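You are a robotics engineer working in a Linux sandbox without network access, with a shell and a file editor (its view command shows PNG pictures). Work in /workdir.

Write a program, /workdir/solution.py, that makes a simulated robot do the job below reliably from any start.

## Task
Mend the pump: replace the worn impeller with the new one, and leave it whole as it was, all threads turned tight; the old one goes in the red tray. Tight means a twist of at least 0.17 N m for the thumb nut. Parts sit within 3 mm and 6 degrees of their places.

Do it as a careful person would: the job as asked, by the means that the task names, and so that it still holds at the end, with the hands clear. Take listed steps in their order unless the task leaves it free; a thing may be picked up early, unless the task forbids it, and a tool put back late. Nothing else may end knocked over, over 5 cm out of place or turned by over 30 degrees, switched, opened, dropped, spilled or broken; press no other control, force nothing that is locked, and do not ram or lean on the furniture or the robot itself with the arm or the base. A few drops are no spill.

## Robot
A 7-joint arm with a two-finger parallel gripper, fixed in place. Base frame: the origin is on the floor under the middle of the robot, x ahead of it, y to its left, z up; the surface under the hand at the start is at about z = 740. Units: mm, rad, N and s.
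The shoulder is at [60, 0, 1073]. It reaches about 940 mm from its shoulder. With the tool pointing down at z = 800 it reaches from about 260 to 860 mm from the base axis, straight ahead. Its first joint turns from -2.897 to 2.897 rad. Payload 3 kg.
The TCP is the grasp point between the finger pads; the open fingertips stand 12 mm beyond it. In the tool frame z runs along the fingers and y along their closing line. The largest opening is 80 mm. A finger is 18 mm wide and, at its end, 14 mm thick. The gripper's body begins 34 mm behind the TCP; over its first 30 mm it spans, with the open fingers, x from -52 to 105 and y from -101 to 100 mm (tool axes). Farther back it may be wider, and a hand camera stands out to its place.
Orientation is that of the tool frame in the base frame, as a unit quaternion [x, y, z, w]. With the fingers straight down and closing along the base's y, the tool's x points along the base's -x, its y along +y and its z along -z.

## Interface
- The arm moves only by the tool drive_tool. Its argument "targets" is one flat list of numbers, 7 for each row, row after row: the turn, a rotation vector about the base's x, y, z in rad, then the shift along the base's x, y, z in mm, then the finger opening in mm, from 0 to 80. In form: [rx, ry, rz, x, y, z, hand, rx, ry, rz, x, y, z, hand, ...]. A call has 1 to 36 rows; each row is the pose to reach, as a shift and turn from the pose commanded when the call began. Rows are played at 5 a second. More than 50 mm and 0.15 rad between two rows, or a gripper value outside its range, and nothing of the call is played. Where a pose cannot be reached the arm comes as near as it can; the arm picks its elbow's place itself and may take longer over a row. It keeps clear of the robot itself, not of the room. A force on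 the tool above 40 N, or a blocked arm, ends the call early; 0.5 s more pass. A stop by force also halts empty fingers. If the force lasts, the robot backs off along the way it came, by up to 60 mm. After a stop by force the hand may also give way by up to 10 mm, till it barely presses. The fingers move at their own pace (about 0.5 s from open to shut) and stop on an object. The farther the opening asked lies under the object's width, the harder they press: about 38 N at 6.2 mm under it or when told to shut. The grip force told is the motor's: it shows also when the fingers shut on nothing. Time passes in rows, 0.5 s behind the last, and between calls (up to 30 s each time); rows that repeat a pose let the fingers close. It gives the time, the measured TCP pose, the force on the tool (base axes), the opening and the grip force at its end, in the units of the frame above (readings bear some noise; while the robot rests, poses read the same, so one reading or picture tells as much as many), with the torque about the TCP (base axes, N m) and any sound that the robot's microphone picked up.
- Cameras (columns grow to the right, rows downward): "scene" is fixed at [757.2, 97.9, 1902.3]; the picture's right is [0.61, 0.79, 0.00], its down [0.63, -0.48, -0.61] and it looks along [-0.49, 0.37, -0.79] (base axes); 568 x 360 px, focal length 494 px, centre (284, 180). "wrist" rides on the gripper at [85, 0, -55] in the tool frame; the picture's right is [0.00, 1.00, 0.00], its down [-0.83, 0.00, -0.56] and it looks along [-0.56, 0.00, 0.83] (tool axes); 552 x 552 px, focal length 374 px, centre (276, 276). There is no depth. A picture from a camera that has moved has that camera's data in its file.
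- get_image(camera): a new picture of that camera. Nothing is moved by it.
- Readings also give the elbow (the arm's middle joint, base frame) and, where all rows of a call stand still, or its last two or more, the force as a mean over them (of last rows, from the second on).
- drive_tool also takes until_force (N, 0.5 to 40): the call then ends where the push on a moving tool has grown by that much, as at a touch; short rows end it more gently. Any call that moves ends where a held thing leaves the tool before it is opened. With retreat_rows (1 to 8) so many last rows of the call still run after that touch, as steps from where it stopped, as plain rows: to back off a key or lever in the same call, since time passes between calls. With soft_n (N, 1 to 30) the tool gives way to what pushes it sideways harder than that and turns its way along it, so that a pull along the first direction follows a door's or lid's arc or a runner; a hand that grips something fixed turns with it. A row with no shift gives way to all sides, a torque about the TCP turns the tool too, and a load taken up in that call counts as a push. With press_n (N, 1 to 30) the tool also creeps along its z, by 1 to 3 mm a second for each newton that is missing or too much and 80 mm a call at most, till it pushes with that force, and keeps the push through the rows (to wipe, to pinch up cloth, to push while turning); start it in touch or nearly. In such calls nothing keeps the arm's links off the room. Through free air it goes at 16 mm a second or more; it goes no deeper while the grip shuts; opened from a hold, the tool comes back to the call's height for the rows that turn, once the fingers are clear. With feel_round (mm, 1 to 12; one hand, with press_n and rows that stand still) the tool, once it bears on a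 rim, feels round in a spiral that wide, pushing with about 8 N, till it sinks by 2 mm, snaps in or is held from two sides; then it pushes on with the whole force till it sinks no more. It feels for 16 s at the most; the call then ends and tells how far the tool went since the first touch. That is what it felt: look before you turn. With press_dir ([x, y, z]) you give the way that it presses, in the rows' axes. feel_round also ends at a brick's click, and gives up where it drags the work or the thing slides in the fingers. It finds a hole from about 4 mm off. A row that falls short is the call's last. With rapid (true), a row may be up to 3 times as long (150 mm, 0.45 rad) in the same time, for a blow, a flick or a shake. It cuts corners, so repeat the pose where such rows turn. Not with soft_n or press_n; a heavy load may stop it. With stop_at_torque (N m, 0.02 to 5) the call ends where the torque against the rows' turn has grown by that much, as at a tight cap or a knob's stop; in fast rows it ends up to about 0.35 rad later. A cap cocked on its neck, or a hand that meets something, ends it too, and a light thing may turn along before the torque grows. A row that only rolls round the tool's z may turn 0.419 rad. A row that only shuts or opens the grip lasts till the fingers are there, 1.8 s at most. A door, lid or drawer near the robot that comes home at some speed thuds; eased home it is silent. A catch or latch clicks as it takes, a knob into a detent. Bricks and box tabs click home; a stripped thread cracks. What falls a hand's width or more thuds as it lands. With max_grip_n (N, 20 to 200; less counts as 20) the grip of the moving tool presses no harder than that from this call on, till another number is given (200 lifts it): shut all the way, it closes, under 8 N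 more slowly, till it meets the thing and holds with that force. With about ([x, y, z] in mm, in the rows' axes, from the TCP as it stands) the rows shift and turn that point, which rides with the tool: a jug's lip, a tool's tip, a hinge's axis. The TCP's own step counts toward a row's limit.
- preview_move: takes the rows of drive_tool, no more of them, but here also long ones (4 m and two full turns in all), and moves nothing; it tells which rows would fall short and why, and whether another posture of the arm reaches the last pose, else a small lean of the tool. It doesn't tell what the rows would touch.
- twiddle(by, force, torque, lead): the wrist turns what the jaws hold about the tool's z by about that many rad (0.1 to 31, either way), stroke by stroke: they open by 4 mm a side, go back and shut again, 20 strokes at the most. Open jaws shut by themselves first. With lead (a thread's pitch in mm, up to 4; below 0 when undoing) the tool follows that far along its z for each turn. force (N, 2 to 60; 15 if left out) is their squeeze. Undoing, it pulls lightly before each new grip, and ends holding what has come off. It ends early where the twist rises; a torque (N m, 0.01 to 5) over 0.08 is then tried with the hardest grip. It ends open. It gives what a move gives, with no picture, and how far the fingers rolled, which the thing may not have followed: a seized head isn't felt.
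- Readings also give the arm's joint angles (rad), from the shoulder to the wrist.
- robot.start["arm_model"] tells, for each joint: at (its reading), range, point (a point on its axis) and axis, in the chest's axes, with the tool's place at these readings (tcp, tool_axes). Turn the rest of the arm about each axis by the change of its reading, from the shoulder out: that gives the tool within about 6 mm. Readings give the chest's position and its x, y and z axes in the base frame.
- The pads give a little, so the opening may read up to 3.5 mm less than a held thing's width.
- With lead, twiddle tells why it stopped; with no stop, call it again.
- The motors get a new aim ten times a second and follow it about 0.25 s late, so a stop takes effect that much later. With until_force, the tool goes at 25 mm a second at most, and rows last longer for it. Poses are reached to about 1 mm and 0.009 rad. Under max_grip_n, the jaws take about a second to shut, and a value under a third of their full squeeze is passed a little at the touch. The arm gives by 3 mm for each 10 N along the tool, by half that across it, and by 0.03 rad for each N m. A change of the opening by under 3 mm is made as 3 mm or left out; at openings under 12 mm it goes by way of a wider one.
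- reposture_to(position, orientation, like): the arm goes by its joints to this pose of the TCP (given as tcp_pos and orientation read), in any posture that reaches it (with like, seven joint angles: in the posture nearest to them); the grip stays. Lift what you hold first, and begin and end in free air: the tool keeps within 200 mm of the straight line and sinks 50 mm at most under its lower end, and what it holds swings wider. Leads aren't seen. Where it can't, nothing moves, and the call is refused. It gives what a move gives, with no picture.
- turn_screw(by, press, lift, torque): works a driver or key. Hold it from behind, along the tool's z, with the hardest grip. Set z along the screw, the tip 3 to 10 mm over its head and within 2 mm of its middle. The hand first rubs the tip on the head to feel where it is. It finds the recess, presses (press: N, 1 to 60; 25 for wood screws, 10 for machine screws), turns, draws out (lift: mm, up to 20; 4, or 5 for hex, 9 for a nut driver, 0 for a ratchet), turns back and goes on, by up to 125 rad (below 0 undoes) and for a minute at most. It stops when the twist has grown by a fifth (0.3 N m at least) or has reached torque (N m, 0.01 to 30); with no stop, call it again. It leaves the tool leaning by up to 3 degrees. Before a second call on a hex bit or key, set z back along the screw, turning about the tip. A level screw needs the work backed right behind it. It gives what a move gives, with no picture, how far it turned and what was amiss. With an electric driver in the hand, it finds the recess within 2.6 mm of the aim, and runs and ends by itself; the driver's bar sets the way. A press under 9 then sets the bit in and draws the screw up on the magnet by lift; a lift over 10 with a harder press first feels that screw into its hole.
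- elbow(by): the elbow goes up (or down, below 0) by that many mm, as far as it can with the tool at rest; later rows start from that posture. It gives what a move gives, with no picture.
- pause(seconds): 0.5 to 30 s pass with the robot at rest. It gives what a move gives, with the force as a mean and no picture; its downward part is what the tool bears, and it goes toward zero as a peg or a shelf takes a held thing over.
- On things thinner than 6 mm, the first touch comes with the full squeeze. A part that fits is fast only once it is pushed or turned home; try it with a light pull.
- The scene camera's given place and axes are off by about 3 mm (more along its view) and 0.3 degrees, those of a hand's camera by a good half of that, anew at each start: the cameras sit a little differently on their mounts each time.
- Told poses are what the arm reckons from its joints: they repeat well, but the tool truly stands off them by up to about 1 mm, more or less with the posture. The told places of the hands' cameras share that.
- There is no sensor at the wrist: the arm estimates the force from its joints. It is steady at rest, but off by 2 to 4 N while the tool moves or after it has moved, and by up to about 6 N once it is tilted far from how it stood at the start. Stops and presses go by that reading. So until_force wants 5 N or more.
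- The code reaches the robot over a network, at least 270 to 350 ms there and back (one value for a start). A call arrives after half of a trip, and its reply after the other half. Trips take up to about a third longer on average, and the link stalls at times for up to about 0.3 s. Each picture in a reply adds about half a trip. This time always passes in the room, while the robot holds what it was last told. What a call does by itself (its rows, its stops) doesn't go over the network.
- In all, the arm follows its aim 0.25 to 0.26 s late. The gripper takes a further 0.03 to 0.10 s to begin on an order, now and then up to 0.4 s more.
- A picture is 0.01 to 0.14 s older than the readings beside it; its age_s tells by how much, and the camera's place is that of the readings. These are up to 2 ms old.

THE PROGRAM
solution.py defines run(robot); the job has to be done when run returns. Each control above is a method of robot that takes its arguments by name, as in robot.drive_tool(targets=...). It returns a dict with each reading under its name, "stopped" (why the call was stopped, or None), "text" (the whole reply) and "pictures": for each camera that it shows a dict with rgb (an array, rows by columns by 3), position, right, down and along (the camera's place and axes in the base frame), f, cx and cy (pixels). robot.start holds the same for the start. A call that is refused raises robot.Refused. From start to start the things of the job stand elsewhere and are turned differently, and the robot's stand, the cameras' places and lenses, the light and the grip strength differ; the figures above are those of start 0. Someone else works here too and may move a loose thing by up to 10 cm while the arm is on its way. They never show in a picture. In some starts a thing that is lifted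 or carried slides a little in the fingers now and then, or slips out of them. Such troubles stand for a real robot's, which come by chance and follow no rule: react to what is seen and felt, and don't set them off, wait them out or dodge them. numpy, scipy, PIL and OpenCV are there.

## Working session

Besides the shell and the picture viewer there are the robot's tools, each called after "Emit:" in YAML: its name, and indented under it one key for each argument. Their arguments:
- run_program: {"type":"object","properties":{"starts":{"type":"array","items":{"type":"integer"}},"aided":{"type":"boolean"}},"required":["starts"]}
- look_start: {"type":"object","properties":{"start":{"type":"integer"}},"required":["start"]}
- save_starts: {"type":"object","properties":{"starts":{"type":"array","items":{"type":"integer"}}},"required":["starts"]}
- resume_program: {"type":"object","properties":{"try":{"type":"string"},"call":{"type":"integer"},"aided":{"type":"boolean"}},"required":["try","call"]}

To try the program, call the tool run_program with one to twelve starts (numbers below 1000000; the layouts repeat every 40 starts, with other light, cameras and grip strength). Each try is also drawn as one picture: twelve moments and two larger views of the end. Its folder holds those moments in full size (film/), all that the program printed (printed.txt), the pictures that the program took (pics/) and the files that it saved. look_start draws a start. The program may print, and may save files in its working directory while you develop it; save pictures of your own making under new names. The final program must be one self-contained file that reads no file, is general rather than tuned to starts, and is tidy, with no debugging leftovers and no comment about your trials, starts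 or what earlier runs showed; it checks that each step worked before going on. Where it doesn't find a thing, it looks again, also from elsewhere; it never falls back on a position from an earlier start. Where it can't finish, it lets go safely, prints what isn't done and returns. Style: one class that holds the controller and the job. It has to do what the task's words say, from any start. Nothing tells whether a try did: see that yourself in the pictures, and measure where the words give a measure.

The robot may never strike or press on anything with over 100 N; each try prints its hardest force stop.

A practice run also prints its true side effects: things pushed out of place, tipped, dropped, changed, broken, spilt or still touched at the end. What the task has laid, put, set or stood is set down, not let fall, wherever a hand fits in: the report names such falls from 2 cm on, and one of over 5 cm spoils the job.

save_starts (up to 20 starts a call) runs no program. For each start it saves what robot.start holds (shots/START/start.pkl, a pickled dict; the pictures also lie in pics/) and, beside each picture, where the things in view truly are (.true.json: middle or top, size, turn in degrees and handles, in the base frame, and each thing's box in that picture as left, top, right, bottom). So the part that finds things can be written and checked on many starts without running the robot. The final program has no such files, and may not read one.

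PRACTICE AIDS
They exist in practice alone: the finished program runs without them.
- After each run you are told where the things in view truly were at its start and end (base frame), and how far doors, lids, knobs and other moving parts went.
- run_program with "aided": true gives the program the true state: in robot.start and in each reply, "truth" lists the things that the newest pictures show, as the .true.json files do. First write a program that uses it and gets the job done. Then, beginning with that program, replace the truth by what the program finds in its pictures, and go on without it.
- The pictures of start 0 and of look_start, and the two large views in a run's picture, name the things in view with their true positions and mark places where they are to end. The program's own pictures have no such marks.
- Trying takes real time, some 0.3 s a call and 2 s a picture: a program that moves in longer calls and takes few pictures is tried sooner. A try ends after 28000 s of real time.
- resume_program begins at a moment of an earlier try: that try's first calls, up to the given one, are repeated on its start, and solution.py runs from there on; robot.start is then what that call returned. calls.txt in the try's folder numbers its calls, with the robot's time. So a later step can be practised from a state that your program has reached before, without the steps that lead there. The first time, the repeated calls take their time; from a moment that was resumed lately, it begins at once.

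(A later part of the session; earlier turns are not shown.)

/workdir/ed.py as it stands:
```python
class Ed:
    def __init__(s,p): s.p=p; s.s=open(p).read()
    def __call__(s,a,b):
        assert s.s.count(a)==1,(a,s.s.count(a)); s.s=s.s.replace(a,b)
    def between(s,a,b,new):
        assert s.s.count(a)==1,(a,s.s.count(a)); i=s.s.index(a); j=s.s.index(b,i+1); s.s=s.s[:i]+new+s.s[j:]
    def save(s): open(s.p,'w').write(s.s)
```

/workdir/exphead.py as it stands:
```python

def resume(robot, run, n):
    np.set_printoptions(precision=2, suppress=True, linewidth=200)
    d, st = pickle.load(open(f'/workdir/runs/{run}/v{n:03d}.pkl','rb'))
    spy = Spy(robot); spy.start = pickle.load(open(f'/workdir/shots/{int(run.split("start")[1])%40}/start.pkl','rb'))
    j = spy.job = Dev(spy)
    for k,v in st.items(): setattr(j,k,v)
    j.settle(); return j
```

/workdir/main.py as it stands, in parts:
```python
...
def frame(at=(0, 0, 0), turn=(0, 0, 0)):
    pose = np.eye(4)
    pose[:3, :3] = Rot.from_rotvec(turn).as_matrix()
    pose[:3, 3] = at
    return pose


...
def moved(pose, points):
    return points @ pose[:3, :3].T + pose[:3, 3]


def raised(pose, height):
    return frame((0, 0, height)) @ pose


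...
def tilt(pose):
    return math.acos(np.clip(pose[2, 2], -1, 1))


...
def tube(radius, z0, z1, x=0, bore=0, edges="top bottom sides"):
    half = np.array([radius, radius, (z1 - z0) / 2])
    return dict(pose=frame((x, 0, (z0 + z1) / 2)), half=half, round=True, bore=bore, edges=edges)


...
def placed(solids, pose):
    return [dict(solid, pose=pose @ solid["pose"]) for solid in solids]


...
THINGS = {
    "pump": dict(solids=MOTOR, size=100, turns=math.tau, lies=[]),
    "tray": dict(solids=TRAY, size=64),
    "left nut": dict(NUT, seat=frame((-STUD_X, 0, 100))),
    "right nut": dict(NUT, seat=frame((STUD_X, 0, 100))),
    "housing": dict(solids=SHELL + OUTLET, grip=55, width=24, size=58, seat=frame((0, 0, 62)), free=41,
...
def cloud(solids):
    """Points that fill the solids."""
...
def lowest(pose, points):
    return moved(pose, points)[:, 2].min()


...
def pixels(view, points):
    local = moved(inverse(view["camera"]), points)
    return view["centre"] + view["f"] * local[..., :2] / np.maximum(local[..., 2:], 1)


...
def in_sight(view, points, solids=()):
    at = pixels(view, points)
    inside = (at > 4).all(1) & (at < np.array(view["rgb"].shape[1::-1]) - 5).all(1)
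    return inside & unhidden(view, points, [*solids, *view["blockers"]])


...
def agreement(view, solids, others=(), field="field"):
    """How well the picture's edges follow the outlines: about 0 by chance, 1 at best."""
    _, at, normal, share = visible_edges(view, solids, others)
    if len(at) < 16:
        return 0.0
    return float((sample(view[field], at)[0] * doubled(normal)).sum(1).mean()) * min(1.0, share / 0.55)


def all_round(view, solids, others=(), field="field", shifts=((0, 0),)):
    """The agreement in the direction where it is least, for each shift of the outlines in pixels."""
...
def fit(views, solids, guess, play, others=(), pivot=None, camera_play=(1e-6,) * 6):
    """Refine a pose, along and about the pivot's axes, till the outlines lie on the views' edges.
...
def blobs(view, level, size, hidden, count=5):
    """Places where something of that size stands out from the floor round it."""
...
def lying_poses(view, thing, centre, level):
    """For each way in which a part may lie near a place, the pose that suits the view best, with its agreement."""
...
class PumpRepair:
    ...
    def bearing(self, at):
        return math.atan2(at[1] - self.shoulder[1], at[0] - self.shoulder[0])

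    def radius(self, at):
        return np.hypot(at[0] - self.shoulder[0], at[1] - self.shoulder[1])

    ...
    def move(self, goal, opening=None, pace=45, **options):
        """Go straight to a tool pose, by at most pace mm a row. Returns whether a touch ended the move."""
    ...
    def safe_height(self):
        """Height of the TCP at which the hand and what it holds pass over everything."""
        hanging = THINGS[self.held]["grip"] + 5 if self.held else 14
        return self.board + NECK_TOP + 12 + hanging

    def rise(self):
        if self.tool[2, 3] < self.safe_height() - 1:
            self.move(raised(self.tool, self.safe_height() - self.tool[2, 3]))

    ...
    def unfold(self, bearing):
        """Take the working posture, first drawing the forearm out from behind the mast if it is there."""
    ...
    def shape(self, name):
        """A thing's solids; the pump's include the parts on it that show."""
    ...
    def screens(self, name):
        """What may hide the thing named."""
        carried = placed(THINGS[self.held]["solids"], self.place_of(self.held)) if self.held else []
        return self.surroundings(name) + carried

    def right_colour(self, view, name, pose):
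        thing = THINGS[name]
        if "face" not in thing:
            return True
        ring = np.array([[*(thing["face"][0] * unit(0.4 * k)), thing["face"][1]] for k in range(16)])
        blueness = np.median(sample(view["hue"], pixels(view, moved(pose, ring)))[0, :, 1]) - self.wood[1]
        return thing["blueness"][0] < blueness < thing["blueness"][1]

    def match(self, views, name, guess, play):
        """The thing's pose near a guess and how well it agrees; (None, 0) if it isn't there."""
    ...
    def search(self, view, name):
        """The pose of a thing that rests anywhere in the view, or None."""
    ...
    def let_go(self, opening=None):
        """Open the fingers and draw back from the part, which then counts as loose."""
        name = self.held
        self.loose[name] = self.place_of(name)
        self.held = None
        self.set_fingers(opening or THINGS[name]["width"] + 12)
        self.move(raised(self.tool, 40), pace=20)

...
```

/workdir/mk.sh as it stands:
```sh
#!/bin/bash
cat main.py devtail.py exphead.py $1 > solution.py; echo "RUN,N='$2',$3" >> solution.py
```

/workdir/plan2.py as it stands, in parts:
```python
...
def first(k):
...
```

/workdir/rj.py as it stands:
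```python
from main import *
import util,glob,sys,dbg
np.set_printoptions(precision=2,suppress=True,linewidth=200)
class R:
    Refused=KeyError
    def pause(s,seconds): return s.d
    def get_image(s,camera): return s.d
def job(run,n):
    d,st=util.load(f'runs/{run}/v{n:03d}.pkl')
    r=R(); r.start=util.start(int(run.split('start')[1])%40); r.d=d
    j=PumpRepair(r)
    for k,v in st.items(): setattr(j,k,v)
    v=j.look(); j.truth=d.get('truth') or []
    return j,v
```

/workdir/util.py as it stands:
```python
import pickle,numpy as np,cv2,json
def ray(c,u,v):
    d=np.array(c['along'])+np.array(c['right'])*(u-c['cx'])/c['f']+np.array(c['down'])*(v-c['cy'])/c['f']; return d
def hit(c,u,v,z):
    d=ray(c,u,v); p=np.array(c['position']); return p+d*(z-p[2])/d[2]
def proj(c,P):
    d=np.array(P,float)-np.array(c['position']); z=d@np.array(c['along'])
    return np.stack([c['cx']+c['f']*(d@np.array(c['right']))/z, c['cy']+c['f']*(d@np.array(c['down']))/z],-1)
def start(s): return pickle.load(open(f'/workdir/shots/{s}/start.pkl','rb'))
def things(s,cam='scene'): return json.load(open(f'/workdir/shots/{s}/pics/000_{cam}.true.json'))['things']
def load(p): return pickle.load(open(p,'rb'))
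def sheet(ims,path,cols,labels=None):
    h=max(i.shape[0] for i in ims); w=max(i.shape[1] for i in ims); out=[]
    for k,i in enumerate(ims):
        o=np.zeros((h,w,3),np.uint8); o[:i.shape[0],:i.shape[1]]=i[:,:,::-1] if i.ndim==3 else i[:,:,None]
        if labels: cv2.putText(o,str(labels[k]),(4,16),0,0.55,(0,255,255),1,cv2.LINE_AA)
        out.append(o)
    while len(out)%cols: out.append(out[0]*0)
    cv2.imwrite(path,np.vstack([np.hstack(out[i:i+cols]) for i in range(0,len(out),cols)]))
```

View /workdir/tmp/a.png

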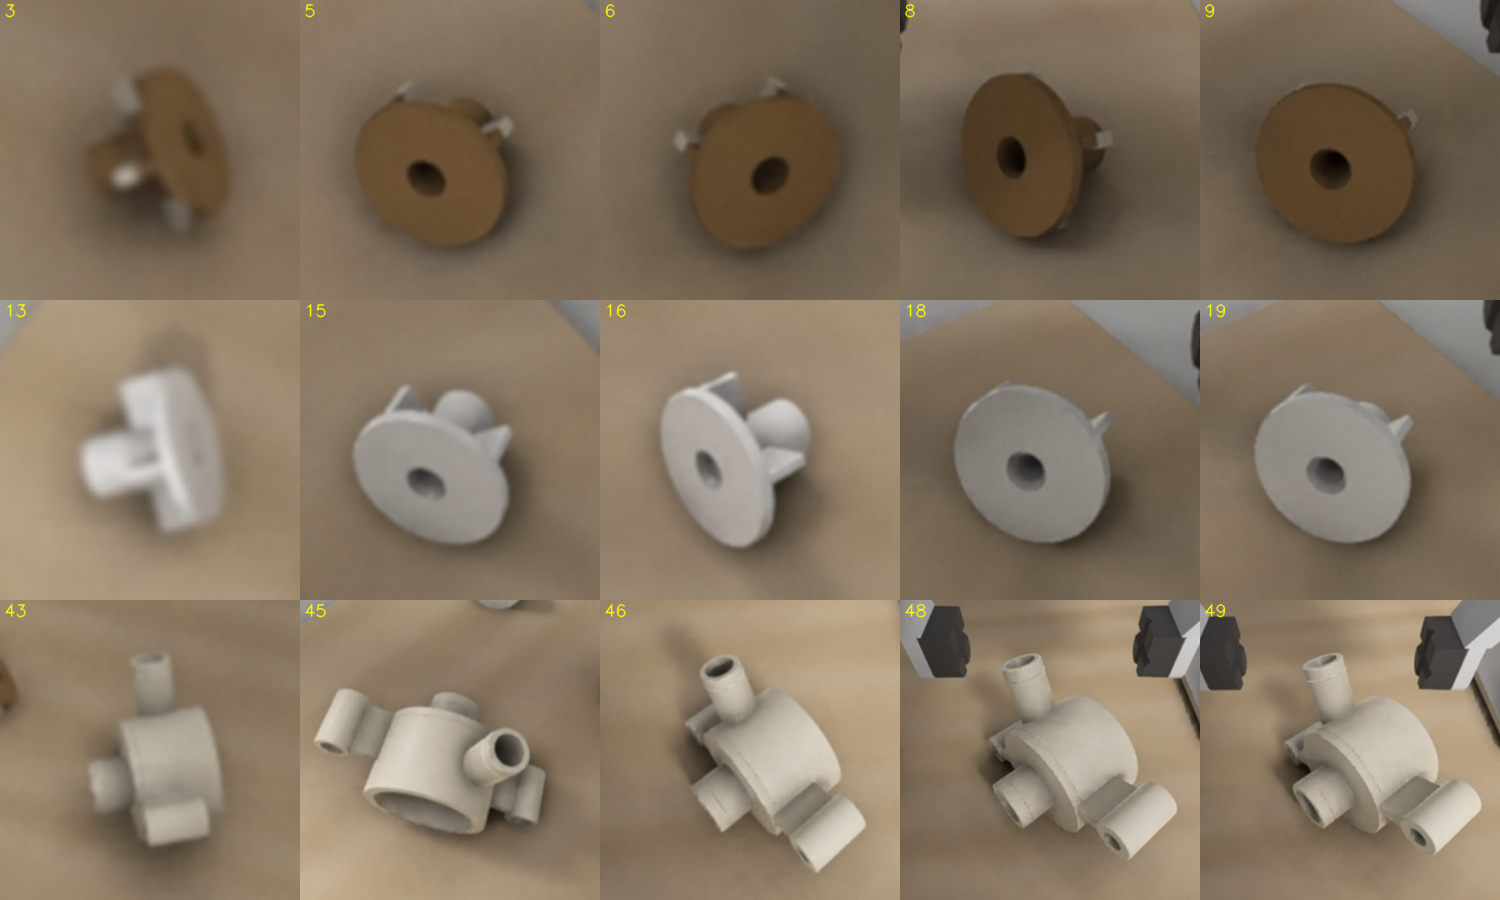

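```bash
cd /workdir; python - <<'EOF'
import util,glob
for run in ('032_start7','033_start2'):
    for f in sorted(glob.glob(f'runs/{run}/v*.pkl')):
        n=int(f[-7:-4])
        if n%10 in (1,2,3,0):
            d,st=util.load(f); print(run,n,d['tcp_pos'],d['joint angles'],d['elbow'])
print(util.start(7)['arm_model']['range'])
EOF
```

```text
032_start7 1 [534.6, 578.7, 883.4] [0.712, 0.7, 0.185, 1.698, 0.075, 0.361, -0.415] [251.0, 185.0, 1263.2]
032_start7 2 [533.8, 580.2, 866.3] [0.721, 0.733, 0.18, 1.693, 0.061, 0.328, -0.408] [254.9, 190.1, 1253.2]
032_start7 3 [469.7, 217.2, 1079.3] [1.016, -0.293, -0.496, 2.328, -0.162, 1.079, 0.122] [82.0, -39.0, 1397.0]
032_start7 10 [478.8, 461.8, 894.2] [0.97, 0.391, -0.14, 2.112, 0.817, 0.429, -1.401] [180.1, 154.9, 1334.1]
032_start7 11 [478.5, 462.2, 806.1] [0.909, 0.59, -0.047, 2.037, 1.026, 0.33, -1.614] [212.9, 190.1, 1290.1]
032_start7 12 [478.5, 461.5, 790.7] [0.881, 0.625, -0.016, 2.021, 1.049, 0.305, -1.648] [220.9, 193.0, 1280.8]
032_start7 13 [461.3, 266.9, 1079.0] [2.538, 0.457, -2.059, 2.253, 0.447, 1.157, -0.351] [15.0, 120.0, 1374.2]
032_start7 20 [554.2, 408.0, 885.2] [2.653, -1.07, -1.897, 2.03, -1.546, 0.756, 0.778] [353.0, -66.9, 1202.1]
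032_start7 21 [554.4, 407.6, 796.2] [2.749, -1.185, -2.058, 1.958, -1.728, 0.682, 0.878] [372.0, -50.0, 1155.9]
032_start7 22 [553.2, 407.6, 779.9] [2.731, -1.265, -2.04, 1.948, -1.81, 0.723, 0.88] [376.1, -57.1, 1133.0]
033_start2 1 [524.7, 517.2, 882.6] [0.7, 0.569, 0.148, 1.899, 0.379, 0.337, -0.857] [235.0, 163.0, 1295.0]
033_start2 2 [525.1, 518.2, 865.9] [0.668, 0.607, 0.183, 1.89, 0.384, 0.311, -0.894] [244.8, 165.1, 1285.8]
033_start2 3 [270.0, 564.2, 1077.5] [1.602, 0.173, -0.412, 1.847, 0.073, 1.141, -0.051] [88.9, 130.0, 1371.1]
033_start2 10 [464.4, 379.5, 894.0] [0.895, 0.239, -0.124, 2.339, 0.915, 0.363, -1.508] [164.2, 114.1, 1360.9]
033_start2 11 [463.5, 379.6, 805.4] [0.787, 0.466, 0.021, 2.246, 1.216, 0.253, -1.808] [210.9, 153.9, 1317.9]
033_start2 12 [465.6, 378.6, 789.9] [0.785, 0.51, 0.021, 2.22, 1.269, 0.251, -1.873] [219.0, 161.1, 1308.9]
033_start2 13 [200.0, 488.3, 1077.5] [2.197, -0.195, -0.867, 2.196, -0.168, 1.073, 0.131] [116.0, 29.8, 1393.1]
033_start2 20 [415.1, 644.2, 882.9] [1.178, 1.084, -0.3, 0.84, 0.367, 1.531, -2.845] [203.0, 283.0, 1151.1]
033_start2 21 [415.7, 643.2, 795.3] [1.148, 1.227, -0.253, 0.794, 0.36, 1.433, -2.841] [211.7, 287.9, 1103.9]
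033_start2 22 [415.7, 643.5, 777.8] [1.166, 1.272, -0.3, 0.763, 0.412, 1.428, -2.854] [211.1, 289.1, 1090.1]
033_start2 23 [555.3, 144.6, 1077.2] [1.892, 0.632, -1.806, 2.124, 0.649, 1.265, -0.483] [82.2, 187.0, 1338.9]
033_start2 30 [389.2, 462.4, 883.0] [1.658, 0.377, -0.663, 2.279, 1.218, 0.401, -1.487] [95.0, 180.9, 1343.1]
033_start2 31 [388.8, 463.5, 795.2] [1.548, 0.606, -0.532, 2.171, 1.557, 0.414, -1.759] [106.9, 237.1, 1292.0]
033_start2 32 [388.9, 463.3, 778.9] [1.518, 0.644, -0.497, 2.149, 1.621, 0.405, -1.82] [112.0, 244.9, 1281.9]
033_start2 33 [386.9, 215.0, 1076.7] [1.203, -0.578, -0.564, 2.534, -0.33, 1.133, 0.276] [60.0, -121.9, 1376.1]
033_start2 40 [307.9, 571.2, 923.1] [1.089, 0.356, 0.017, 2.039, 0.632, 0.667, -1.648] [146.1, 166.9, 1339.9]
033_start2 41 [307.3, 571.2, 835.2] [1.045, 0.536, 0.082, 2.014, 0.712, 0.532, -1.758] [171.0, 204.1, 1303.2]
033_start2 42 [308.4, 571.3, 817.6] [1.045, 0.574, 0.084, 2.0, 0.747, 0.51, -1.799] [175.0, 212.1, 1294.0]
033_start2 43 [271.7, 407.1, 1077.2] [1.66, -0.316, -0.532, 2.347, -0.18, 1.073, 0.143] [103.9, -27.1, 1394.8]
[[-2.86234, 2.86234], [-1.72788, 1.72788], [-2.86234, 2.86234], [0.10472, 3.03687], [-2.86234, 2.86234], [-0.57596, 3.12414], [-3.64774, 2.07694]]
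```

```bash
cd /workdir; cat > p4.py <<'EOF'
from ed import Ed
r=Ed('main.py')
r('IMPELLER = [tube(18, 0, 2, edges="top bottom")','IMPELLER = [tube(18, 0, 2, bore=3.5, edges="top bottom")')
r('lies=[(116, 0), (116, 30), (116, 60), (180, 0)]','lies=[(114, 45), (180, 0)]')
r('def blobs(view, level, size, hidden, count=5):','def blobs(view, level, size, hidden):')
r('"""Places where something of that size stands out from the floor round it."""','"""Places where something of that size stands out from the floor round it, the boldest first."""')
r('return grid[peaks][np.argsort(-contrast[peaks])[:count]]','return grid[peaks][np.argsort(-contrast[peaks])]')
r('''            lying = [result for centre in blobs(view, self.board, thing["size"], self.screens(name))
                     for result in lying_poses(view, thing, centre, self.board)]
''','''            centres = [at for at in blobs(view, self.board, thing["size"], self.screens(name)) if self.radius(at) < 880]
            lying = [result for centre in centres[:5] for result in lying_poses(view, thing, centre, self.board)]
''')
r('''    def lookout(self, at):''','''    def straighten(self):
        """Bring the elbow back over the arm, if leaning the hand has swung it aside."""
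        if abs(self.reading["joint angles"][2]) > 0.7:
            self.move(raised(self.tool, self.safe_height() + 60 - self.tool[2, 3]))
            self.unfold(self.bearing(self.tool[:3, 3]))

    def lookout(self, at):''')
r('''        self.let_go(min(80, 2 * THINGS[name]["size"] + 22))
        self.doubtful.add(name)
''','''        self.let_go(min(80, 2 * THINGS[name]["size"] + 22))
        self.doubtful.add(name)
        self.straighten()
''')
r('''80))
        self.rise()
''','''80))
        self.rise()
        self.straighten()
''')
r.save()
r=Ed('exp6.py')
r("j.let_go(75); j.doubtful.add(name)","j.let_go(75); j.doubtful.add(name); j.straighten()")
r("j.bearing(at)+rng.uniform(1.4,2.2),-1.08)","j.bearing(at)+rng.uniform(1.4,2.2),-1.08 if 'imp' in name else -0.95)")
r("rng.choice([5,40])","1 if 'nut' in name else 5 if 'imp' in name else rng.choice([5,60])")
r.save()
EOF
python p4.py; python - <<'EOF'
import util,glob,numpy as np
for run in sorted(glob.glob('runs/025_*')):
    q=np.array([util.load(f)[0]['joint angles'] for f in sorted(glob.glob(run+'/v*.pkl'))]); print(run,q[:,2].min(),q[:,2].max(),end='; ')
EOF
./mk.sh exp6.py 025_start13 26
```

```text
runs/025_start1 -0.567 0.476; runs/025_start11 -0.398 0.518; runs/025_start12 -0.358 0.627; runs/025_start13 -0.33 0.525; runs/025_start2 -0.459 0.426; runs/025_start22 -0.403 0.618; runs/025_start4 -0.412 0.513; runs/025_start5 -0.934 0.358; runs/025_start6 -0.632 0.305; runs/025_start7 -0.377 0.642; runs/025_start8 -0.466 0.469; runs/025_start9 -0.6 0.086; 
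```

Emit:
resume_program:
  try: "025_start13"
  call: 135
  aided: true

```text
start 13: the program ran to its end; ended at 647 s after 218 calls; force stops 0; side effects: none; picture: runs/034_start13/film.png
truly, at the start (base frame, mm): pump motor middle [827.0, 1.0, 806.0], turned -135.0 degrees; new impeller middle [816.0, -167.0, 761.0], turned 110.0 degrees; pump housing middle [819.0, 10.0, 839.0], turned -135.0 degrees; thumb nut middle [861.0, 35.0, 856.0], turned -135.0 degrees; thumb nut middle [793.0, -33.0, 856.0], turned -135.0 degrees; red tray top [721.0, -252.0, 753.0], turned 85.0 degrees
truly, at the end (base frame, mm): pump motor middle [814.0, 3.0, 806.0], turned -135.0 degrees; pump seal middle [814.0, 3.0, 808.0], turned -135.0 degrees; new impeller middle [733.0, 329.0, 752.0], turned -112.0 degrees; pump housing middle [802.0, 232.0, 788.0], turned 44.0 degrees; thumb nut middle [697.0, -473.0, 756.0], turned 118.0 degrees; thumb nut middle [618.0, 16.0, 753.0], turned -148.0 degrees; worn impeller middle [642.0, 299.0, 753.0], turned -173.0 degrees; red tray top [721.0, -252.0, 753.0], turned 85.0 degrees; drain pump board middle [868.0, -87.0, 744.0], turned -90.0 degrees
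worn impeller 3 [{'name': 'worn impeller', 'centre': [642.0, 299.0, 753.0], 'size': [36.0, 36.0, 25.0], 'yaw': -173.0, 'tilt': 114, 'foot_top_z': [724.0, 781.0]}]
new impeller 13 [{'name': 'new impeller', 'centre': [733.0, 329.0, 752.0], 'size': [36.0, 36.0, 25.0], 'yaw': -112.0, 'tilt': 119, 'foot_top_z': [724.0, 780.0]}]
left nut stopped in row 5: the held thing left the tool; the commanded pose is now the measured one
right nut 26 [{'name': 'thumb nut', 'centre': [618.0, 16.0, 753.0], 'size': [25.0, 25.0, 14.0], 'yaw': -148.0, 'tilt': 90, 'foot_top_z': [738.0, 767.0]}]
housing 36 [{'name': 'pump housing', 'centre': [802.0, 232.0, 788.0], 'size': [112.0, 80.0, 56.0], 'yaw': 44.0, 'tilt': 90, 'foot_top_z': [728.0, 848.0]}]
the hand has no way to the housing
```

```bash
cd /workdir; ./mk.sh exp6.py 025_start12 24
```

```text
(no output)
```

Emit:
resume_program:
  try: "025_start12"
  call: 123
  aided: true

```text
start 12: the program ran to its end; ended at 691 s after 249 calls; force stops 0; side effects: none; picture: runs/035_start12/film.png
truly, at the start (base frame, mm): pump motor middle [189.0, 750.0, 806.0], turned -20.0 degrees; pump seal middle [189.0, 750.0, 808.0], turned -20.0 degrees; new impeller middle [350.0, 604.0, 761.0], turned 68.0 degrees; pump housing middle [185.0, 738.0, 839.0], turned -20.0 degrees; thumb nut middle [144.0, 766.0, 856.0], turned -20.0 degrees; thumb nut middle [235.0, 734.0, 856.0], turned -20.0 degrees; red tray top [484.0, 696.0, 753.0], turned -89.0 degrees; tray middle [484.0, 696.0, 760.0], turned 1.0 degrees
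truly, at the end (base frame, mm): pump motor middle [189.0, 751.0, 806.0], turned -19.0 degrees; pump seal middle [189.0, 751.0, 808.0], turned -19.0 degrees; new impeller middle [-150.0, 582.0, 761.0], turned 168.0 degrees; pump housing middle [-28.0, 677.0, 788.0], turned 147.0 degrees; thumb nut middle [-38.0, 777.0, 762.0], turned 104.0 degrees; thumb nut middle [425.0, 598.0, 762.0], turned 74.0 degrees; worn impeller middle [-133.0, 675.0, 761.0], turned 131.0 degrees; red tray top [484.0, 696.0, 753.0], turned -89.0 degrees; drain pump board middle [213.0, 751.0, 744.0], turned 1.0 degrees; drain pump leaflet middle [170.0, 1077.0, 873.0], turned 0.0 degrees
worn impeller 3 [{'name': 'worn impeller', 'centre': [-133.0, 675.0, 761.0], 'size': [36.0, 36.0, 25.0], 'yaw': 131.0, 'tilt': 119, 'foot_top_z': [733.0, 789.0]}]
new impeller 13 [{'name': 'new impeller', 'centre': [-150.0, 582.0, 761.0], 'size': [36.0, 36.0, 25.0], 'yaw': 168.0, 'tilt': 119, 'foot_top_z': [733.0, 789.0]}]
left nut 23 [{'name': 'thumb nut', 'centre': [-38.0, 777.0, 762.0], 'size': [25.0, 25.0, 14.0], 'yaw': 104.0, 'tilt': 90, 'foot_top_z': [746.0, 777.0]}]
right nut 33 [{'name': 'thumb nut', 'centre': [425.0, 598.0, 762.0], 'size': [25.0, 25.0, 14.0], 'yaw': 74.0, 'tilt': 90, 'foot_top_z': [745.0, 778.0]}]
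housing 43 [{'name': 'pump housing', 'centre': [-28.0, 677.0, 788.0], 'size': [112.0, 80.0, 56.0], 'yaw': 147.0, 'tilt': 90, 'foot_top_z': [728.0, 848.0]}]
```

```bash
cd /workdir; ./mk.sh exp6.py 025_start6 25
```

```text
(no output)
```

Emit:
resume_program:
  try: "025_start6"
  call: 135
  aided: true

```text
start 6: the program ran to its end; ended at 701 s after 256 calls; force stops 0; side effects: none; picture: runs/036_start6/film.png
truly, at the start (base frame, mm): pump motor middle [504.0, -466.0, 806.0], turned -167.0 degrees; pump seal middle [504.0, -466.0, 808.0], turned -167.0 degrees; new impeller middle [231.0, -587.0, 761.0], turned 180.0 degrees; pump housing middle [501.0, -454.0, 839.0], turned -167.0 degrees; thumb nut middle [551.0, -456.0, 856.0], turned -167.0 degrees; thumb nut middle [457.0, -477.0, 856.0], turned -167.0 degrees; red tray top [255.0, -713.0, 753.0], turned 98.0 degrees
truly, at the end (base frame, mm): pump motor middle [504.0, -466.0, 806.0], turned -167.0 degrees; pump seal middle [504.0, -466.0, 808.0], turned -167.0 degrees; new impeller middle [692.0, -425.0, 761.0], turned -5.0 degrees; pump housing middle [732.0, -177.0, 761.0], turned -20.0 degrees; thumb nut middle [380.0, -386.0, 762.0], turned -19.0 degrees; thumb nut middle [749.0, -371.0, 756.0], turned -52.0 degrees; red tray top [255.0, -713.0, 753.0], turned 98.0 degrees
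worn impeller 3 [{'name': 'worn impeller', 'centre': [582.0, -165.0, 761.0], 'size': [36.0, 36.0, 25.0], 'yaw': 172.0, 'tilt': 119, 'foot_top_z': [733.0, 789.0]}]
new impeller 13 [{'name': 'new impeller', 'centre': [692.0, -425.0, 761.0], 'size': [36.0, 36.0, 25.0], 'yaw': -5.0, 'tilt': 119, 'foot_top_z': [733.0, 789.0]}]
left nut 23 [{'name': 'thumb nut', 'centre': [380.0, -386.0, 762.0], 'size': [25.0, 25.0, 14.0], 'yaw': -19.0, 'tilt': 90, 'foot_top_z': [748.0, 775.0]}]
right nut 33 [{'name': 'thumb nut', 'centre': [749.0, -371.0, 756.0], 'size': [25.0, 25.0, 14.0], 'yaw': -52.0, 'tilt': 0, 'foot_top_z': [749.0, 763.0]}]
housing 43 [{'name': 'pump housing', 'centre': [732.0, -177.0, 761.0], 'size': [112.0, 80.0, 56.0], 'yaw': -20.0, 'tilt': 136, 'foot_top_z': [698.0, 824.0]}]
```

```bash
cd /workdir; ls runs | tail -6; grep -n "def straighten\|def turn_up\|def lying_poses\|def all_round" main.py; cat > ev6.py <<'EOF'
from rj import *
import time,os,multiprocessing as mp,re
TN={'housing':'pump housing','left nut':'thumb nut','right nut':'thumb nut'}
def cases():
    A=[]
    for run in ('033_start2','034_start13','035_start12','036_start6'):
        for l in open(f'runs/{run}/printed.txt'):
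            m=re.match(r'(\D+) (\d+) (\[\{.*)',l)
            if m:
                T=eval(m[3])[0]
                for n in range(int(m[2]),int(m[2])+7):
                    if os.path.exists(f'runs/{run}/v{n:03d}.pkl'): A.append((run,n,m[1],T))
    A+=[('031_start8',n,'right nut',dict(centre=[-101,708,762],tilt=90)) for n in (4,5,7)]
    return A
def one(a):
    run,n,name,T=a
    j,v=job(run,n); j.handled={name}; c=np.array(T['centre'],float)
    if j.held or not in_sight(v,c[None],j.screens(name))[0]: return
    import main; main.SEARCH_MATCH=0.1
    t=time.time(); p=j.search(v,name); t=time.time()-t
    s=0 if p is None else all_round(v,placed(j.shape(name),p),j.screens(name))[0]
    d=None
    if p is not None:
        q=cloud(THINGS[name]['solids']); d=np.linalg.norm(moved(p,(q.min(0)+q.max(0))/2)-c)
    return run,n,name,T['tilt'],round(np.linalg.norm(v['camera'][:3,3]-c)),'-' if p is None else f'd{d:.0f} t{math.degrees(tilt(p)):.0f} a{math.degrees(math.atan2(p[1,2],p[0,2])):.0f} s{s:.2f}'
if __name__=='__main__':
    with mp.Pool(2) as p: R=[r for r in p.map(one,[a for a in cases() if re.search(sys.argv[1],a[2])],2) if r]
    last=None
    for r in R:
        if (r[0],r[2])!=last: print('\n'+r[0],r[2],r[3],'@',r[1],end=': '); last=r[0],r[2]
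        print(f'[{r[4]}] {r[5]}',end=' | ')
    print()
EOF
OMP_NUM_THREADS=1 timeout 570 python ev6.py .
```

```text
031_start8
032_start7
033_start2
034_start13
035_start12
036_start6
294:def all_round(view, solids, others=(), field="field", shifts=((0, 0),)):
392:def lying_poses(view, thing, centre, level):
547:    def straighten(self):
912:    def turn_up(self):

033_start2 worn impeller 119 @ 3: [442] d6 t113 a48 s0.34 | [273] - | [201] d4 t121 a164 s0.52 | [202] d4 t122 a163 s0.46 | [200] d4 t121 a165 s0.44 | [124] d3 t120 a165 s0.47 | [123] d3 t121 a167 s0.52 | 
033_start2 new impeller 110 @ 13: [440] d4 t112 a165 s0.34 | [274] d3 t112 a165 s0.60 | [198] d3 t112 a166 s0.58 | [194] d3 t112 a167 s0.59 | [197] d3 t112 a167 s0.59 | [130] d2 t113 a167 s0.63 | [122] d2 t113 a167 s0.62 | 
033_start2 left nut 180 @ 23: [440] d2 t180 a-95 s0.69 | [268] d2 t180 a163 s0.69 | [213] d3 t180 a-42 s0.59 | [200] d1 t180 a-114 s0.60 | [201] d1 t180 a-63 s0.65 | [132] d3 t180 a-43 s0.66 | [132] d3 t180 a-47 s0.63 | 
033_start2 right nut 180 @ 33: [438] d2 t180 a-103 s0.70 | [263] d5 t0 a-75 s0.81 | [210] d2 t180 a-58 s0.68 | [200] d2 t180 a-110 s0.68 | [211] d2 t180 a173 s0.69 | [129] d2 t180 a-95 s0.65 | [134] d2 t180 a-91 s0.64 | 
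033_start2 housing 90 @ 43: [459] d4 t95 a165 s0.45 | [280] - | [212] - | [210] - | [209] - | [133] d2 t90 a165 s0.53 | [137] - | 
034_start13 worn impeller 114 @ 3: [440] d9 t115 a69 s0.44 | [279] - | [211] d1 t115 a73 s0.63 | [208] d1 t114 a73 s0.61 | [220] d12 t120 a179 s0.40 | [140] d12 t121 a-179 s0.35 | [139] - | 
034_start13 new impeller 119 @ 13: [454] d320 t111 a-135 s0.17 | [267] d22 t110 a-4 s0.35 | [204] d4 t120 a-176 s0.57 | [218] d4 t119 a-175 s0.54 | [208] d2 t120 a-176 s0.62 | [143] - | [136] - | 
034_start13 right nut 90 @ 26: [437] - | [280] d196 t0 a10 s0.37 | [213] d193 t0 a-39 s0.32 | [218] d193 t0 a-33 s0.30 | [204] - | [139] d1 t91 a122 s0.75 | [138] d2 t91 a122 s0.69 | 
034_start13 housing 90 @ 36: [450] d1 t90 a134 s0.37 | [214] - | [211] - | [211] d1 t90 a134 s0.73 | [142] - | [144] - | 
035_start12 worn impeller 119 @ 3: [439] d13 t180 a-121 s0.36 | [259] - | [202] d1 t123 a-166 s0.50 | [199] d1 t123 a-166 s0.53 | [202] - | [131] - | [131] - | 
035_start12 new impeller 119 @ 13: [434] - | [283] d3 t109 a-73 s0.47 | [207] d1 t120 a-77 s0.55 | [212] - | [213] - | [131] - | [133] - | 
035_start12 left nut 90 @ 23: [446] d10 t0 a-29 s0.38 | [272] d1 t89 a-165 s0.69 | [211] d1 t89 a-166 s0.79 | [202] d1 t89 a-165 s0.72 | [215] d1 t90 a-167 s0.43 | [136] d1 t88 a-166 s0.63 | [129] d1 t89 a-165 s0.56 | 
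035_start12 right nut 90 @ 33: [445] d7 t0 a145 s0.45 | [269] d1 t90 a165 s0.50 | [206] - | [205] d2 t88 a165 s0.49 | [204] d1 t90 a165 s0.49 | [127] d1 t90 a165 s0.58 | [130] d1 t89 a165 s0.67 | 
035_start12 housing 90 @ 43: [440] d1 t90 a-123 s0.49 | [274] - | [222] - | [224] - | [211] - | [137] - | [140] - | 
036_start6 worn impeller 119 @ 3: [435] - | [275] d2 t121 a109 s0.48 | [210] - | [211] - | [204] - | [134] - | [130] d2 t118 a108 s0.52 | 
036_start6 new impeller 119 @ 13: [448] - | [278] d2 t121 a59 s0.69 | [206] d1 t121 a58 s0.58 | [208] - | [207] d2 t117 a59 s0.47 | [135] d3 t122 a62 s0.56 | [135] d2 t120 a60 s0.58 | 
036_start6 left nut 90 @ 23: [427] - | [272] d1 t90 a69 s0.44 | [203] d153 t0 a115 s0.40 | [205] d1 t91 a70 s0.48 | [195] d1 t90 a71 s0.49 | [127] d2 t91 a71 s0.70 | [134] d2 t91 a71 s0.67 | 
036_start6 right nut 0 @ 33: [452] d3 t0 a141 s0.72 | [277] d2 t0 a97 s0.65 | [205] d4 t0 a120 s0.65 | [211] d3 t0 a134 s0.65 | [203] d5 t0 a-57 s0.62 | [136] d5 t0 a-78 s0.67 | [136] d5 t0 a-118 s0.64 | 
036_start6 housing 136 @ 43: [482] d4 t134 a-92 s0.45 | [306] d3 t137 a-88 s0.67 | [234] - | [242] - | [252] - | [162] - | [160] - | 
031_start8 right nut 90 @ 4: [441] d2 t91 a21 s0.35 | [487] d177 t0 a-50 s0.35 | [403] d176 t0 a-93 s0.24 | 
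```

```bash
cd /workdir; cat > gt.py <<'EOF'
from ev6 import *
import pickle,itertools
def gt(group):
    run,_,name,T=group[0]; c=np.array(T['centre'],float); V=[]
    for a in group:
        j,v=job(a[0],a[1])
        if not j.held and in_sight(v,c[None],j.screens(name))[0]: V.append((a[1],v))
    th=THINGS[name]; q=cloud(th['solids']); mid=(q.min(0)+q.max(0))/2; views=[v for _,v in V]; C=[]
    sides=[s for t,s in th['lies'] if abs(t-T['tilt'])<12] or [0]
    for side in set(sides):
        for yaw in np.arange(0,math.tau,0.1):
            p=frame(c,(0,0,yaw))@frame(turn=(0,math.radians(T['tilt']),0))@frame(turn=(0,0,-math.radians(side)))@frame(-mid)
            C.append((sum(agreement(v,placed(th['solids'],p),field='wide') for v in views),p))
    C.sort(key=lambda x:-x[0])
    F=[fit(views,th['solids'],p,(3,3,3,.1,.1,.1))[0] for _,p in C[:4]]
    p=max(F,key=lambda p:sum(agreement(v,placed(th['solids'],p)) for v in views))
    return run,name,[n for n,_ in V],p
if __name__=='__main__':
    G=[list(g) for _,g in itertools.groupby(cases(),lambda a:(a[0],a[2]))]
    with mp.Pool(2) as p: R=p.map(gt,G,1)
    pickle.dump(R,open('tmp/gt.pkl','wb'))
EOF
OMP_NUM_THREADS=1 timeout 570 python gt.py; cat > ev7.py <<'EOF'
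from rj import *
import pickle,multiprocessing as mp,re
def one(g):
    run,name,ns,P=g; th=THINGS[name]; q=cloud(th['solids']); c=moved(P,q.mean(0)); out=f'{run} {name} t{math.degrees(tilt(P)):.0f} z{lowest(P,q):.0f}\n'
    for n in ns:
        j,v=job(run,n); j.handled={name}
        B=[b for b in blobs(v,j.board,th['size'],j.screens(name)) if j.radius(b)<880]
        d=[np.linalg.norm(pixels(v,b)-pixels(v,c))*np.linalg.norm(v['camera'][:3,3]-c)/v['f'] for b in B]; k=int(np.argmin(d)) if d else -1
        p,s,_=fit([v],th['solids'],P,(5,5,4,.1,.1,.1),j.screens(name))
        L=lying_poses(v,th,B[k],j.board) if d else []
        e=[(round(float(sc),2),int(np.linalg.norm(pixels(v,moved(x,q))-pixels(v,moved(P,q)),axis=1).mean()),int(math.degrees(math.acos(min(1,x[:3,2]@P[:3,2]))))) for sc,x in sorted(L,key=lambda r:-r[0])[:2]]
        out+=f'   {np.linalg.norm(v["camera"][:3,3]-c):.0f} blob#{k} {d[k] if d else -1:.0f}mm agree {s:.2f} round {all_round(v,placed(th["solids"],p),j.screens(name))[0]:.2f} wide {all_round(v,placed(th["solids"],p),field="wide")[0]:.2f} {"" if j.right_colour(v,name,p) else "COL"} {[(a,c) for a,b,c in e]}\n'
    return out
if __name__=='__main__':
    G=[g for g in pickle.load(open('tmp/gt.pkl','rb')) if re.search(sys.argv[1],g[1]) and 0.5<tilt(g[3])<3]
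    with mp.Pool(2) as p: print(''.join(p.map(one,G,1)))
EOF
OMP_NUM_THREADS=1 timeout 570 python ev7.py .
```

```text
033_start2 worn impeller t121 z747
   440 blob#0 5mm agree 0.46 round 0.30 wide 0.11  [(0.28, 59), (0.2, 97)]
   272 blob#0 7mm agree 0.43 round 0.24 wide 0.12  [(0.16, 109), (0.13, 59)]
   198 blob#0 1mm agree 0.60 round 0.52 wide 0.35  [(0.3, 7), (0.28, 59)]
   199 blob#0 2mm agree 0.49 round 0.46 wide 0.33  [(0.33, 59), (0.24, 7)]
   196 blob#0 1mm agree 0.56 round 0.49 wide 0.33  [(0.27, 59), (0.25, 7)]
   121 blob#0 2mm agree 0.59 round 0.48 wide 0.37  [(0.27, 7), (0.17, 59)]
   119 blob#0 1mm agree 0.66 round 0.55 wide 0.39  [(0.4, 7), (0.29, 59)]
033_start2 new impeller t112 z747
   439 blob#1 7mm agree 0.44 round 0.34 wide 0.14  [(0.19, 2), (0.19, 68)]
   271 blob#0 3mm agree 0.66 round 0.57 wide 0.36  [(0.33, 2), (0.26, 68)]
   196 blob#0 3mm agree 0.66 round 0.58 wide 0.41  [(0.37, 2), (0.29, 68)]
   193 blob#2 4mm agree 0.65 round 0.59 wide 0.44  [(0.41, 2), (0.21, 68)]
   196 blob#0 7mm agree 0.64 round 0.59 wide 0.43  [(0.4, 2), (0.18, 68)]
   127 blob#0 5mm agree 0.73 round 0.62 wide 0.46  [(0.43, 2), (0.2, 68)]
   119 blob#0 5mm agree 0.72 round 0.62 wide 0.44  [(0.43, 2), (0.19, 68)]
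033_start2 housing t90 z747
   464 blob#4 15mm agree 0.58 round 0.43 wide 0.20  [(0.14, 101), (0.14, 95)]
   288 blob#3 91mm agree 0.72 round 0.55 wide 0.33  [(0.09, 90), (0.08, 81)]
   221 blob#0 89mm agree 0.62 round 0.55 wide 0.35  [(0.09, 175), (0.08, 64)]
   218 blob#0 98mm agree 0.65 round 0.57 wide 0.35  [(0.08, 106), (0.08, 58)]
   218 blob#0 89mm agree 0.61 round 0.55 wide 0.34  [(0.1, 106), (0.1, 68)]
   141 blob#0 24mm agree 0.59 round 0.56 wide 0.34  [(0.1, 0), (0.08, 66)]
   145 blob#0 28mm agree 0.61 round 0.58 wide 0.34  [(0.08, 90), (0.07, 127)]
034_start13 worn impeller t115 z742
   434 blob#0 1mm agree 0.65 round 0.55 wide 0.29  [(0.29, 4), (0.25, 65)]
   278 blob#0 11mm agree 0.48 round 0.24 wide 0.12  [(0.18, 123), (0.16, 65)]
   206 blob#0 4mm agree 0.70 round 0.67 wide 0.42  [(0.3, 4), (0.23, 65)]
   203 blob#0 8mm agree 0.68 round 0.60 wide 0.36  [(0.28, 4), (0.14, 65)]
   217 blob#0 8mm agree 0.52 round 0.35 wide 0.14  [(0.2, 89), (0.15, 65)]
   140 blob#0 11mm agree 0.57 round 0.48 wide 0.26  [(0.14, 97), (0.1, 65)]
   137 blob#0 8mm agree 0.53 round 0.47 wide 0.21  [(0.13, 118), (0.11, 65)]
034_start13 new impeller t121 z741
   453 blob#5 19mm agree 0.54 round 0.45 wide 0.21  [(0.18, 59), (0.16, 115)]
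   264 blob#4 9mm agree 0.70 round 0.63 wide 0.32  [(0.23, 123), (0.18, 59)]
   201 blob#0 6mm agree 0.66 round 0.63 wide 0.31  [(0.17, 6), (0.13, 59)]
   212 blob#3 13mm agree 0.61 round 0.50 wide 0.31  [(0.28, 6), (0.18, 59)]
   204 blob#2 9mm agree 0.68 round 0.64 wide 0.36  [(0.24, 6), (0.16, 59)]
   137 blob#3 24mm agree 0.72 round 0.65 wide 0.45  [(0.12, 19), (0.07, 59)]
   130 blob#6 18mm agree 0.71 round 0.65 wide 0.42  [(0.34, 11), (0.05, 59)]
034_start13 right nut t90 z741
   436 blob#2 2mm agree 0.46 round 0.36 wide 0.13 COL [(0.25, 89), (0.21, 150)]
   280 blob#0 4mm agree 0.57 round 0.34 wide 0.21  [(0.23, 89), (0.2, 4)]
   213 blob#0 1mm agree 0.64 round 0.46 wide 0.26 COL [(0.23, 5), (0.17, 89)]
   218 blob#0 1mm agree 0.64 round 0.44 wide 0.25 COL [(0.24, 179), (0.21, 89)]
   204 blob#0 4mm agree 0.66 round 0.58 wide 0.31 COL [(0.24, 5), (0.22, 89)]
   139 blob#0 4mm agree 0.81 round 0.75 wide 0.46  [(0.28, 4), (0.23, 89)]
   138 blob#0 4mm agree 0.77 round 0.69 wide 0.47  [(0.33, 4), (0.22, 89)]
034_start13 housing t90 z750
   455 blob#3 33mm agree 0.53 round 0.37 wide 0.17  [(0.13, 2), (0.11, 101)]
   222 blob#0 109mm agree 0.65 round 0.62 wide 0.32  [(0.08, 85), (0.07, 124)]
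   219 blob#1 102mm agree 0.63 round 0.60 wide 0.32  [(0.09, 84), (0.07, 90)]
   218 blob#2 38mm agree 0.79 round 0.73 wide 0.40  [(0.15, 172), (0.12, 2)]
   146 blob#0 42mm agree 0.77 round 0.72 wide 0.38  [(0.06, 2), (0.06, 95)]
   149 blob#0 43mm agree 0.76 round 0.71 wide 0.38  [(0.06, 2), (0.05, 2)]
035_start12 worn impeller t121 z750
   434 blob#1 7mm agree 0.44 round 0.36 wide 0.15  [(0.29, 59), (0.16, 97)]
   255 blob#3 8mm agree 0.55 round 0.49 wide 0.21  [(0.22, 59), (0.18, 105)]
   195 blob#0 2mm agree 0.54 round 0.50 wide 0.31  [(0.25, 6), (0.2, 59)]
   192 blob#0 4mm agree 0.58 round 0.52 wide 0.33  [(0.23, 6), (0.2, 59)]
   198 blob#0 8mm agree 0.48 round 0.34 wide 0.16  [(0.15, 59), (0.14, 104)]
   129 blob#1 11mm agree 0.49 round 0.30 wide 0.10  [(0.2, 11), (0.08, 59)]
   129 blob#1 11mm agree 0.53 round 0.19 wide 0.08  [(0.15, 11), (0.07, 59)]
035_start12 new impeller t121 z749
   434 blob#2 14mm agree 0.64 round 0.46 wide 0.22  [(0.23, 59), (0.18, 115)]
   282 blob#0 16mm agree 0.53 round 0.42 wide 0.24  [(0.29, 10), (0.16, 59)]
   202 blob#1 6mm agree 0.61 round 0.55 wide 0.36  [(0.28, 6), (0.15, 59)]
   211 blob#0 13mm agree 0.56 round 0.42 wide 0.19  [(0.27, 6), (0.13, 59)]
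   212 blob#0 16mm agree 0.56 round 0.48 wide 0.24  [(0.27, 6), (0.14, 59)]
   129 blob#0 31mm agree 0.50 round 0.47 wide 0.26  [(0.06, 59), (0.05, 110)]
   130 blob#0 31mm agree 0.51 round 0.46 wide 0.20  [(0.08, 59), (0.06, 115)]
035_start12 left nut t89 z750
   446 blob#1 6mm agree 0.40 round 0.37 wide 0.08 COL [(0.22, 91), (0.17, 108)]
   271 blob#1 5mm agree 0.78 round 0.69 wide 0.32  [(0.29, 1), (0.29, 91)]
   210 blob#0 3mm agree 0.87 round 0.79 wide 0.41  [(0.39, 1), (0.22, 91)]
   201 blob#0 4mm agree 0.83 round 0.72 wide 0.38  [(0.35, 1), (0.21, 91)]
   215 blob#0 3mm agree 0.52 round 0.43 wide 0.21  [(0.25, 174), (0.2, 91)]
   136 blob#0 1mm agree 0.67 round 0.63 wide 0.41  [(0.41, 1), (0.15, 91)]
   129 blob#0 2mm agree 0.64 round 0.56 wide 0.36  [(0.35, 1), (0.14, 91)]
035_start12 right nut t90 z750
   445 blob#0 4mm agree 0.39 round 0.29 wide 0.14  [(0.29, 90), (0.19, 8)]
   270 blob#0 1mm agree 0.54 round 0.50 wide 0.22  [(0.22, 1), (0.19, 90)]
   205 blob#0 5mm agree 0.58 round 0.44 wide 0.20 COL [(0.24, 90), (0.22, 1)]
   205 blob#0 1mm agree 0.54 round 0.51 wide 0.24  [(0.25, 1), (0.19, 90)]
   204 blob#0 0mm agree 0.58 round 0.49 wide 0.21  [(0.2, 1), (0.17, 90)]
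   128 blob#0 1mm agree 0.64 round 0.58 wide 0.31  [(0.32, 176), (0.17, 90)]
   131 blob#0 4mm agree 0.71 round 0.67 wide 0.43  [(0.41, 1), (0.16, 90)]
035_start12 housing t90 z750
   446 blob#4 4mm agree 0.56 round 0.48 wide 0.18  [(0.13, 6), (0.1, 112)]
   282 blob#5 19mm agree 0.66 round 0.62 wide 0.35  [(0.2, 3), (0.14, 178)]
   227 blob#1 67mm agree 0.57 round 0.49 wide 0.29  [(0.08, 92), (0.07, 75)]
   229 blob#1 64mm agree 0.58 round 0.48 wide 0.30  [(0.08, 86), (0.07, 90)]
   218 blob#1 77mm agree 0.66 round 0.55 wide 0.31  [(0.07, 112), (0.06, 90)]
   143 blob#0 26mm agree 0.62 round 0.55 wide 0.30  [(0.11, 90), (0.07, 63)]
   146 blob#0 30mm agree 0.61 round 0.54 wide 0.30  [(0.1, 90), (0.07, 126)]
036_start6 worn impeller t121 z750
   433 blob#1 5mm agree 0.44 round 0.25 wide 0.10  [(0.19, 59), (0.16, 17)]
   269 blob#0 2mm agree 0.53 round 0.46 wide 0.24  [(0.19, 6), (0.15, 59)]
   208 blob#1 14mm agree 0.34 round 0.06 wide 0.01  [(0.2, 6), (0.18, 59)]
   209 blob#2 11mm agree 0.50 round 0.37 wide 0.24  [(0.18, 59), (0.18, 11)]
   203 blob#0 11mm agree 0.40 round 0.37 wide 0.22  [(0.15, 11), (0.15, 59)]
   136 blob#0 15mm agree 0.56 round 0.50 wide 0.32  [(0.17, 10), (0.09, 59)]
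   131 blob#0 12mm agree 0.53 round 0.41 wide 0.26  [(0.19, 6), (0.12, 59)]
036_start6 new impeller t121 z751
   444 blob#5 3mm agree 0.66 round 0.60 wide 0.29  [(0.22, 6), (0.16, 59)]
   271 blob#2 3mm agree 0.77 round 0.69 wide 0.42  [(0.35, 6), (0.33, 59)]
   202 blob#2 4mm agree 0.61 round 0.57 wide 0.35  [(0.23, 6), (0.13, 59)]
   206 blob#0 10mm agree 0.60 round 0.44 wide 0.22  [(0.28, 11), (0.13, 59)]
   204 blob#1 13mm agree 0.62 round 0.41 wide 0.20  [(0.3, 6), (0.13, 59)]
   129 blob#0 1mm agree 0.69 round 0.62 wide 0.38  [(0.28, 11), (0.1, 59)]
   128 blob#0 2mm agree 0.66 round 0.60 wide 0.41  [(0.24, 11), (0.08, 59)]
036_start6 left nut t90 z752
   425 blob#0 1mm agree 0.39 round 0.27 wide 0.04 COL [(0.19, 89), (0.18, 153)]
   271 blob#0 4mm agree 0.54 round 0.44 wide 0.18  [(0.21, 89), (0.18, 2)]
   202 blob#0 5mm agree 0.48 round 0.27 wide 0.15  [(0.2, 89), (0.18, 16)]
   204 blob#0 4mm agree 0.57 round 0.49 wide 0.23  [(0.23, 2), (0.18, 89)]
   193 blob#0 1mm agree 0.59 round 0.49 wide 0.25  [(0.22, 2), (0.18, 89)]
   126 blob#0 3mm agree 0.75 round 0.70 wide 0.43  [(0.38, 2), (0.16, 89)]
   132 blob#0 3mm agree 0.73 round 0.67 wide 0.41  [(0.36, 2), (0.15, 89)]
036_start6 housing t136 z742
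   472 blob#4 27mm agree 0.54 round 0.45 wide 0.23  [(0.17, 1), (0.13, 7)]
   296 blob#3 26mm agree 0.74 round 0.67 wide 0.39  [(0.14, 1), (0.13, 43)]
   225 blob#0 96mm agree 0.69 round 0.62 wide 0.38  [(0.09, 43), (0.08, 45)]
   232 blob#0 104mm agree 0.66 round 0.61 wide 0.36  [(0.08, 9), (0.06, 43)]
   242 blob#0 128mm agree 0.69 round 0.65 wide 0.38  [(0.1, 43), (0.09, 14)]
   152 blob#0 29mm agree 0.59 round 0.54 wide 0.29  [(0.07, 19), (0.05, 43)]
   152 blob#0 43mm agree 0.69 round 0.63 wide 0.40  [(0.08, 66), (0.08, 26)]
031_start8 right nut t91 z749
   442 blob#0 5mm agree 0.52 round 0.32 wide 0.12  [(0.24, 89), (0.19, 2)]
   488 blob#0 5mm agree 0.48 round 0.42 wide 0.15  [(0.2, 89), (0.17, 123)]
   404 blob#0 2mm agree 0.50 round 0.39 wide 0.15  [(0.21, 89), (0.16, 2)]
```

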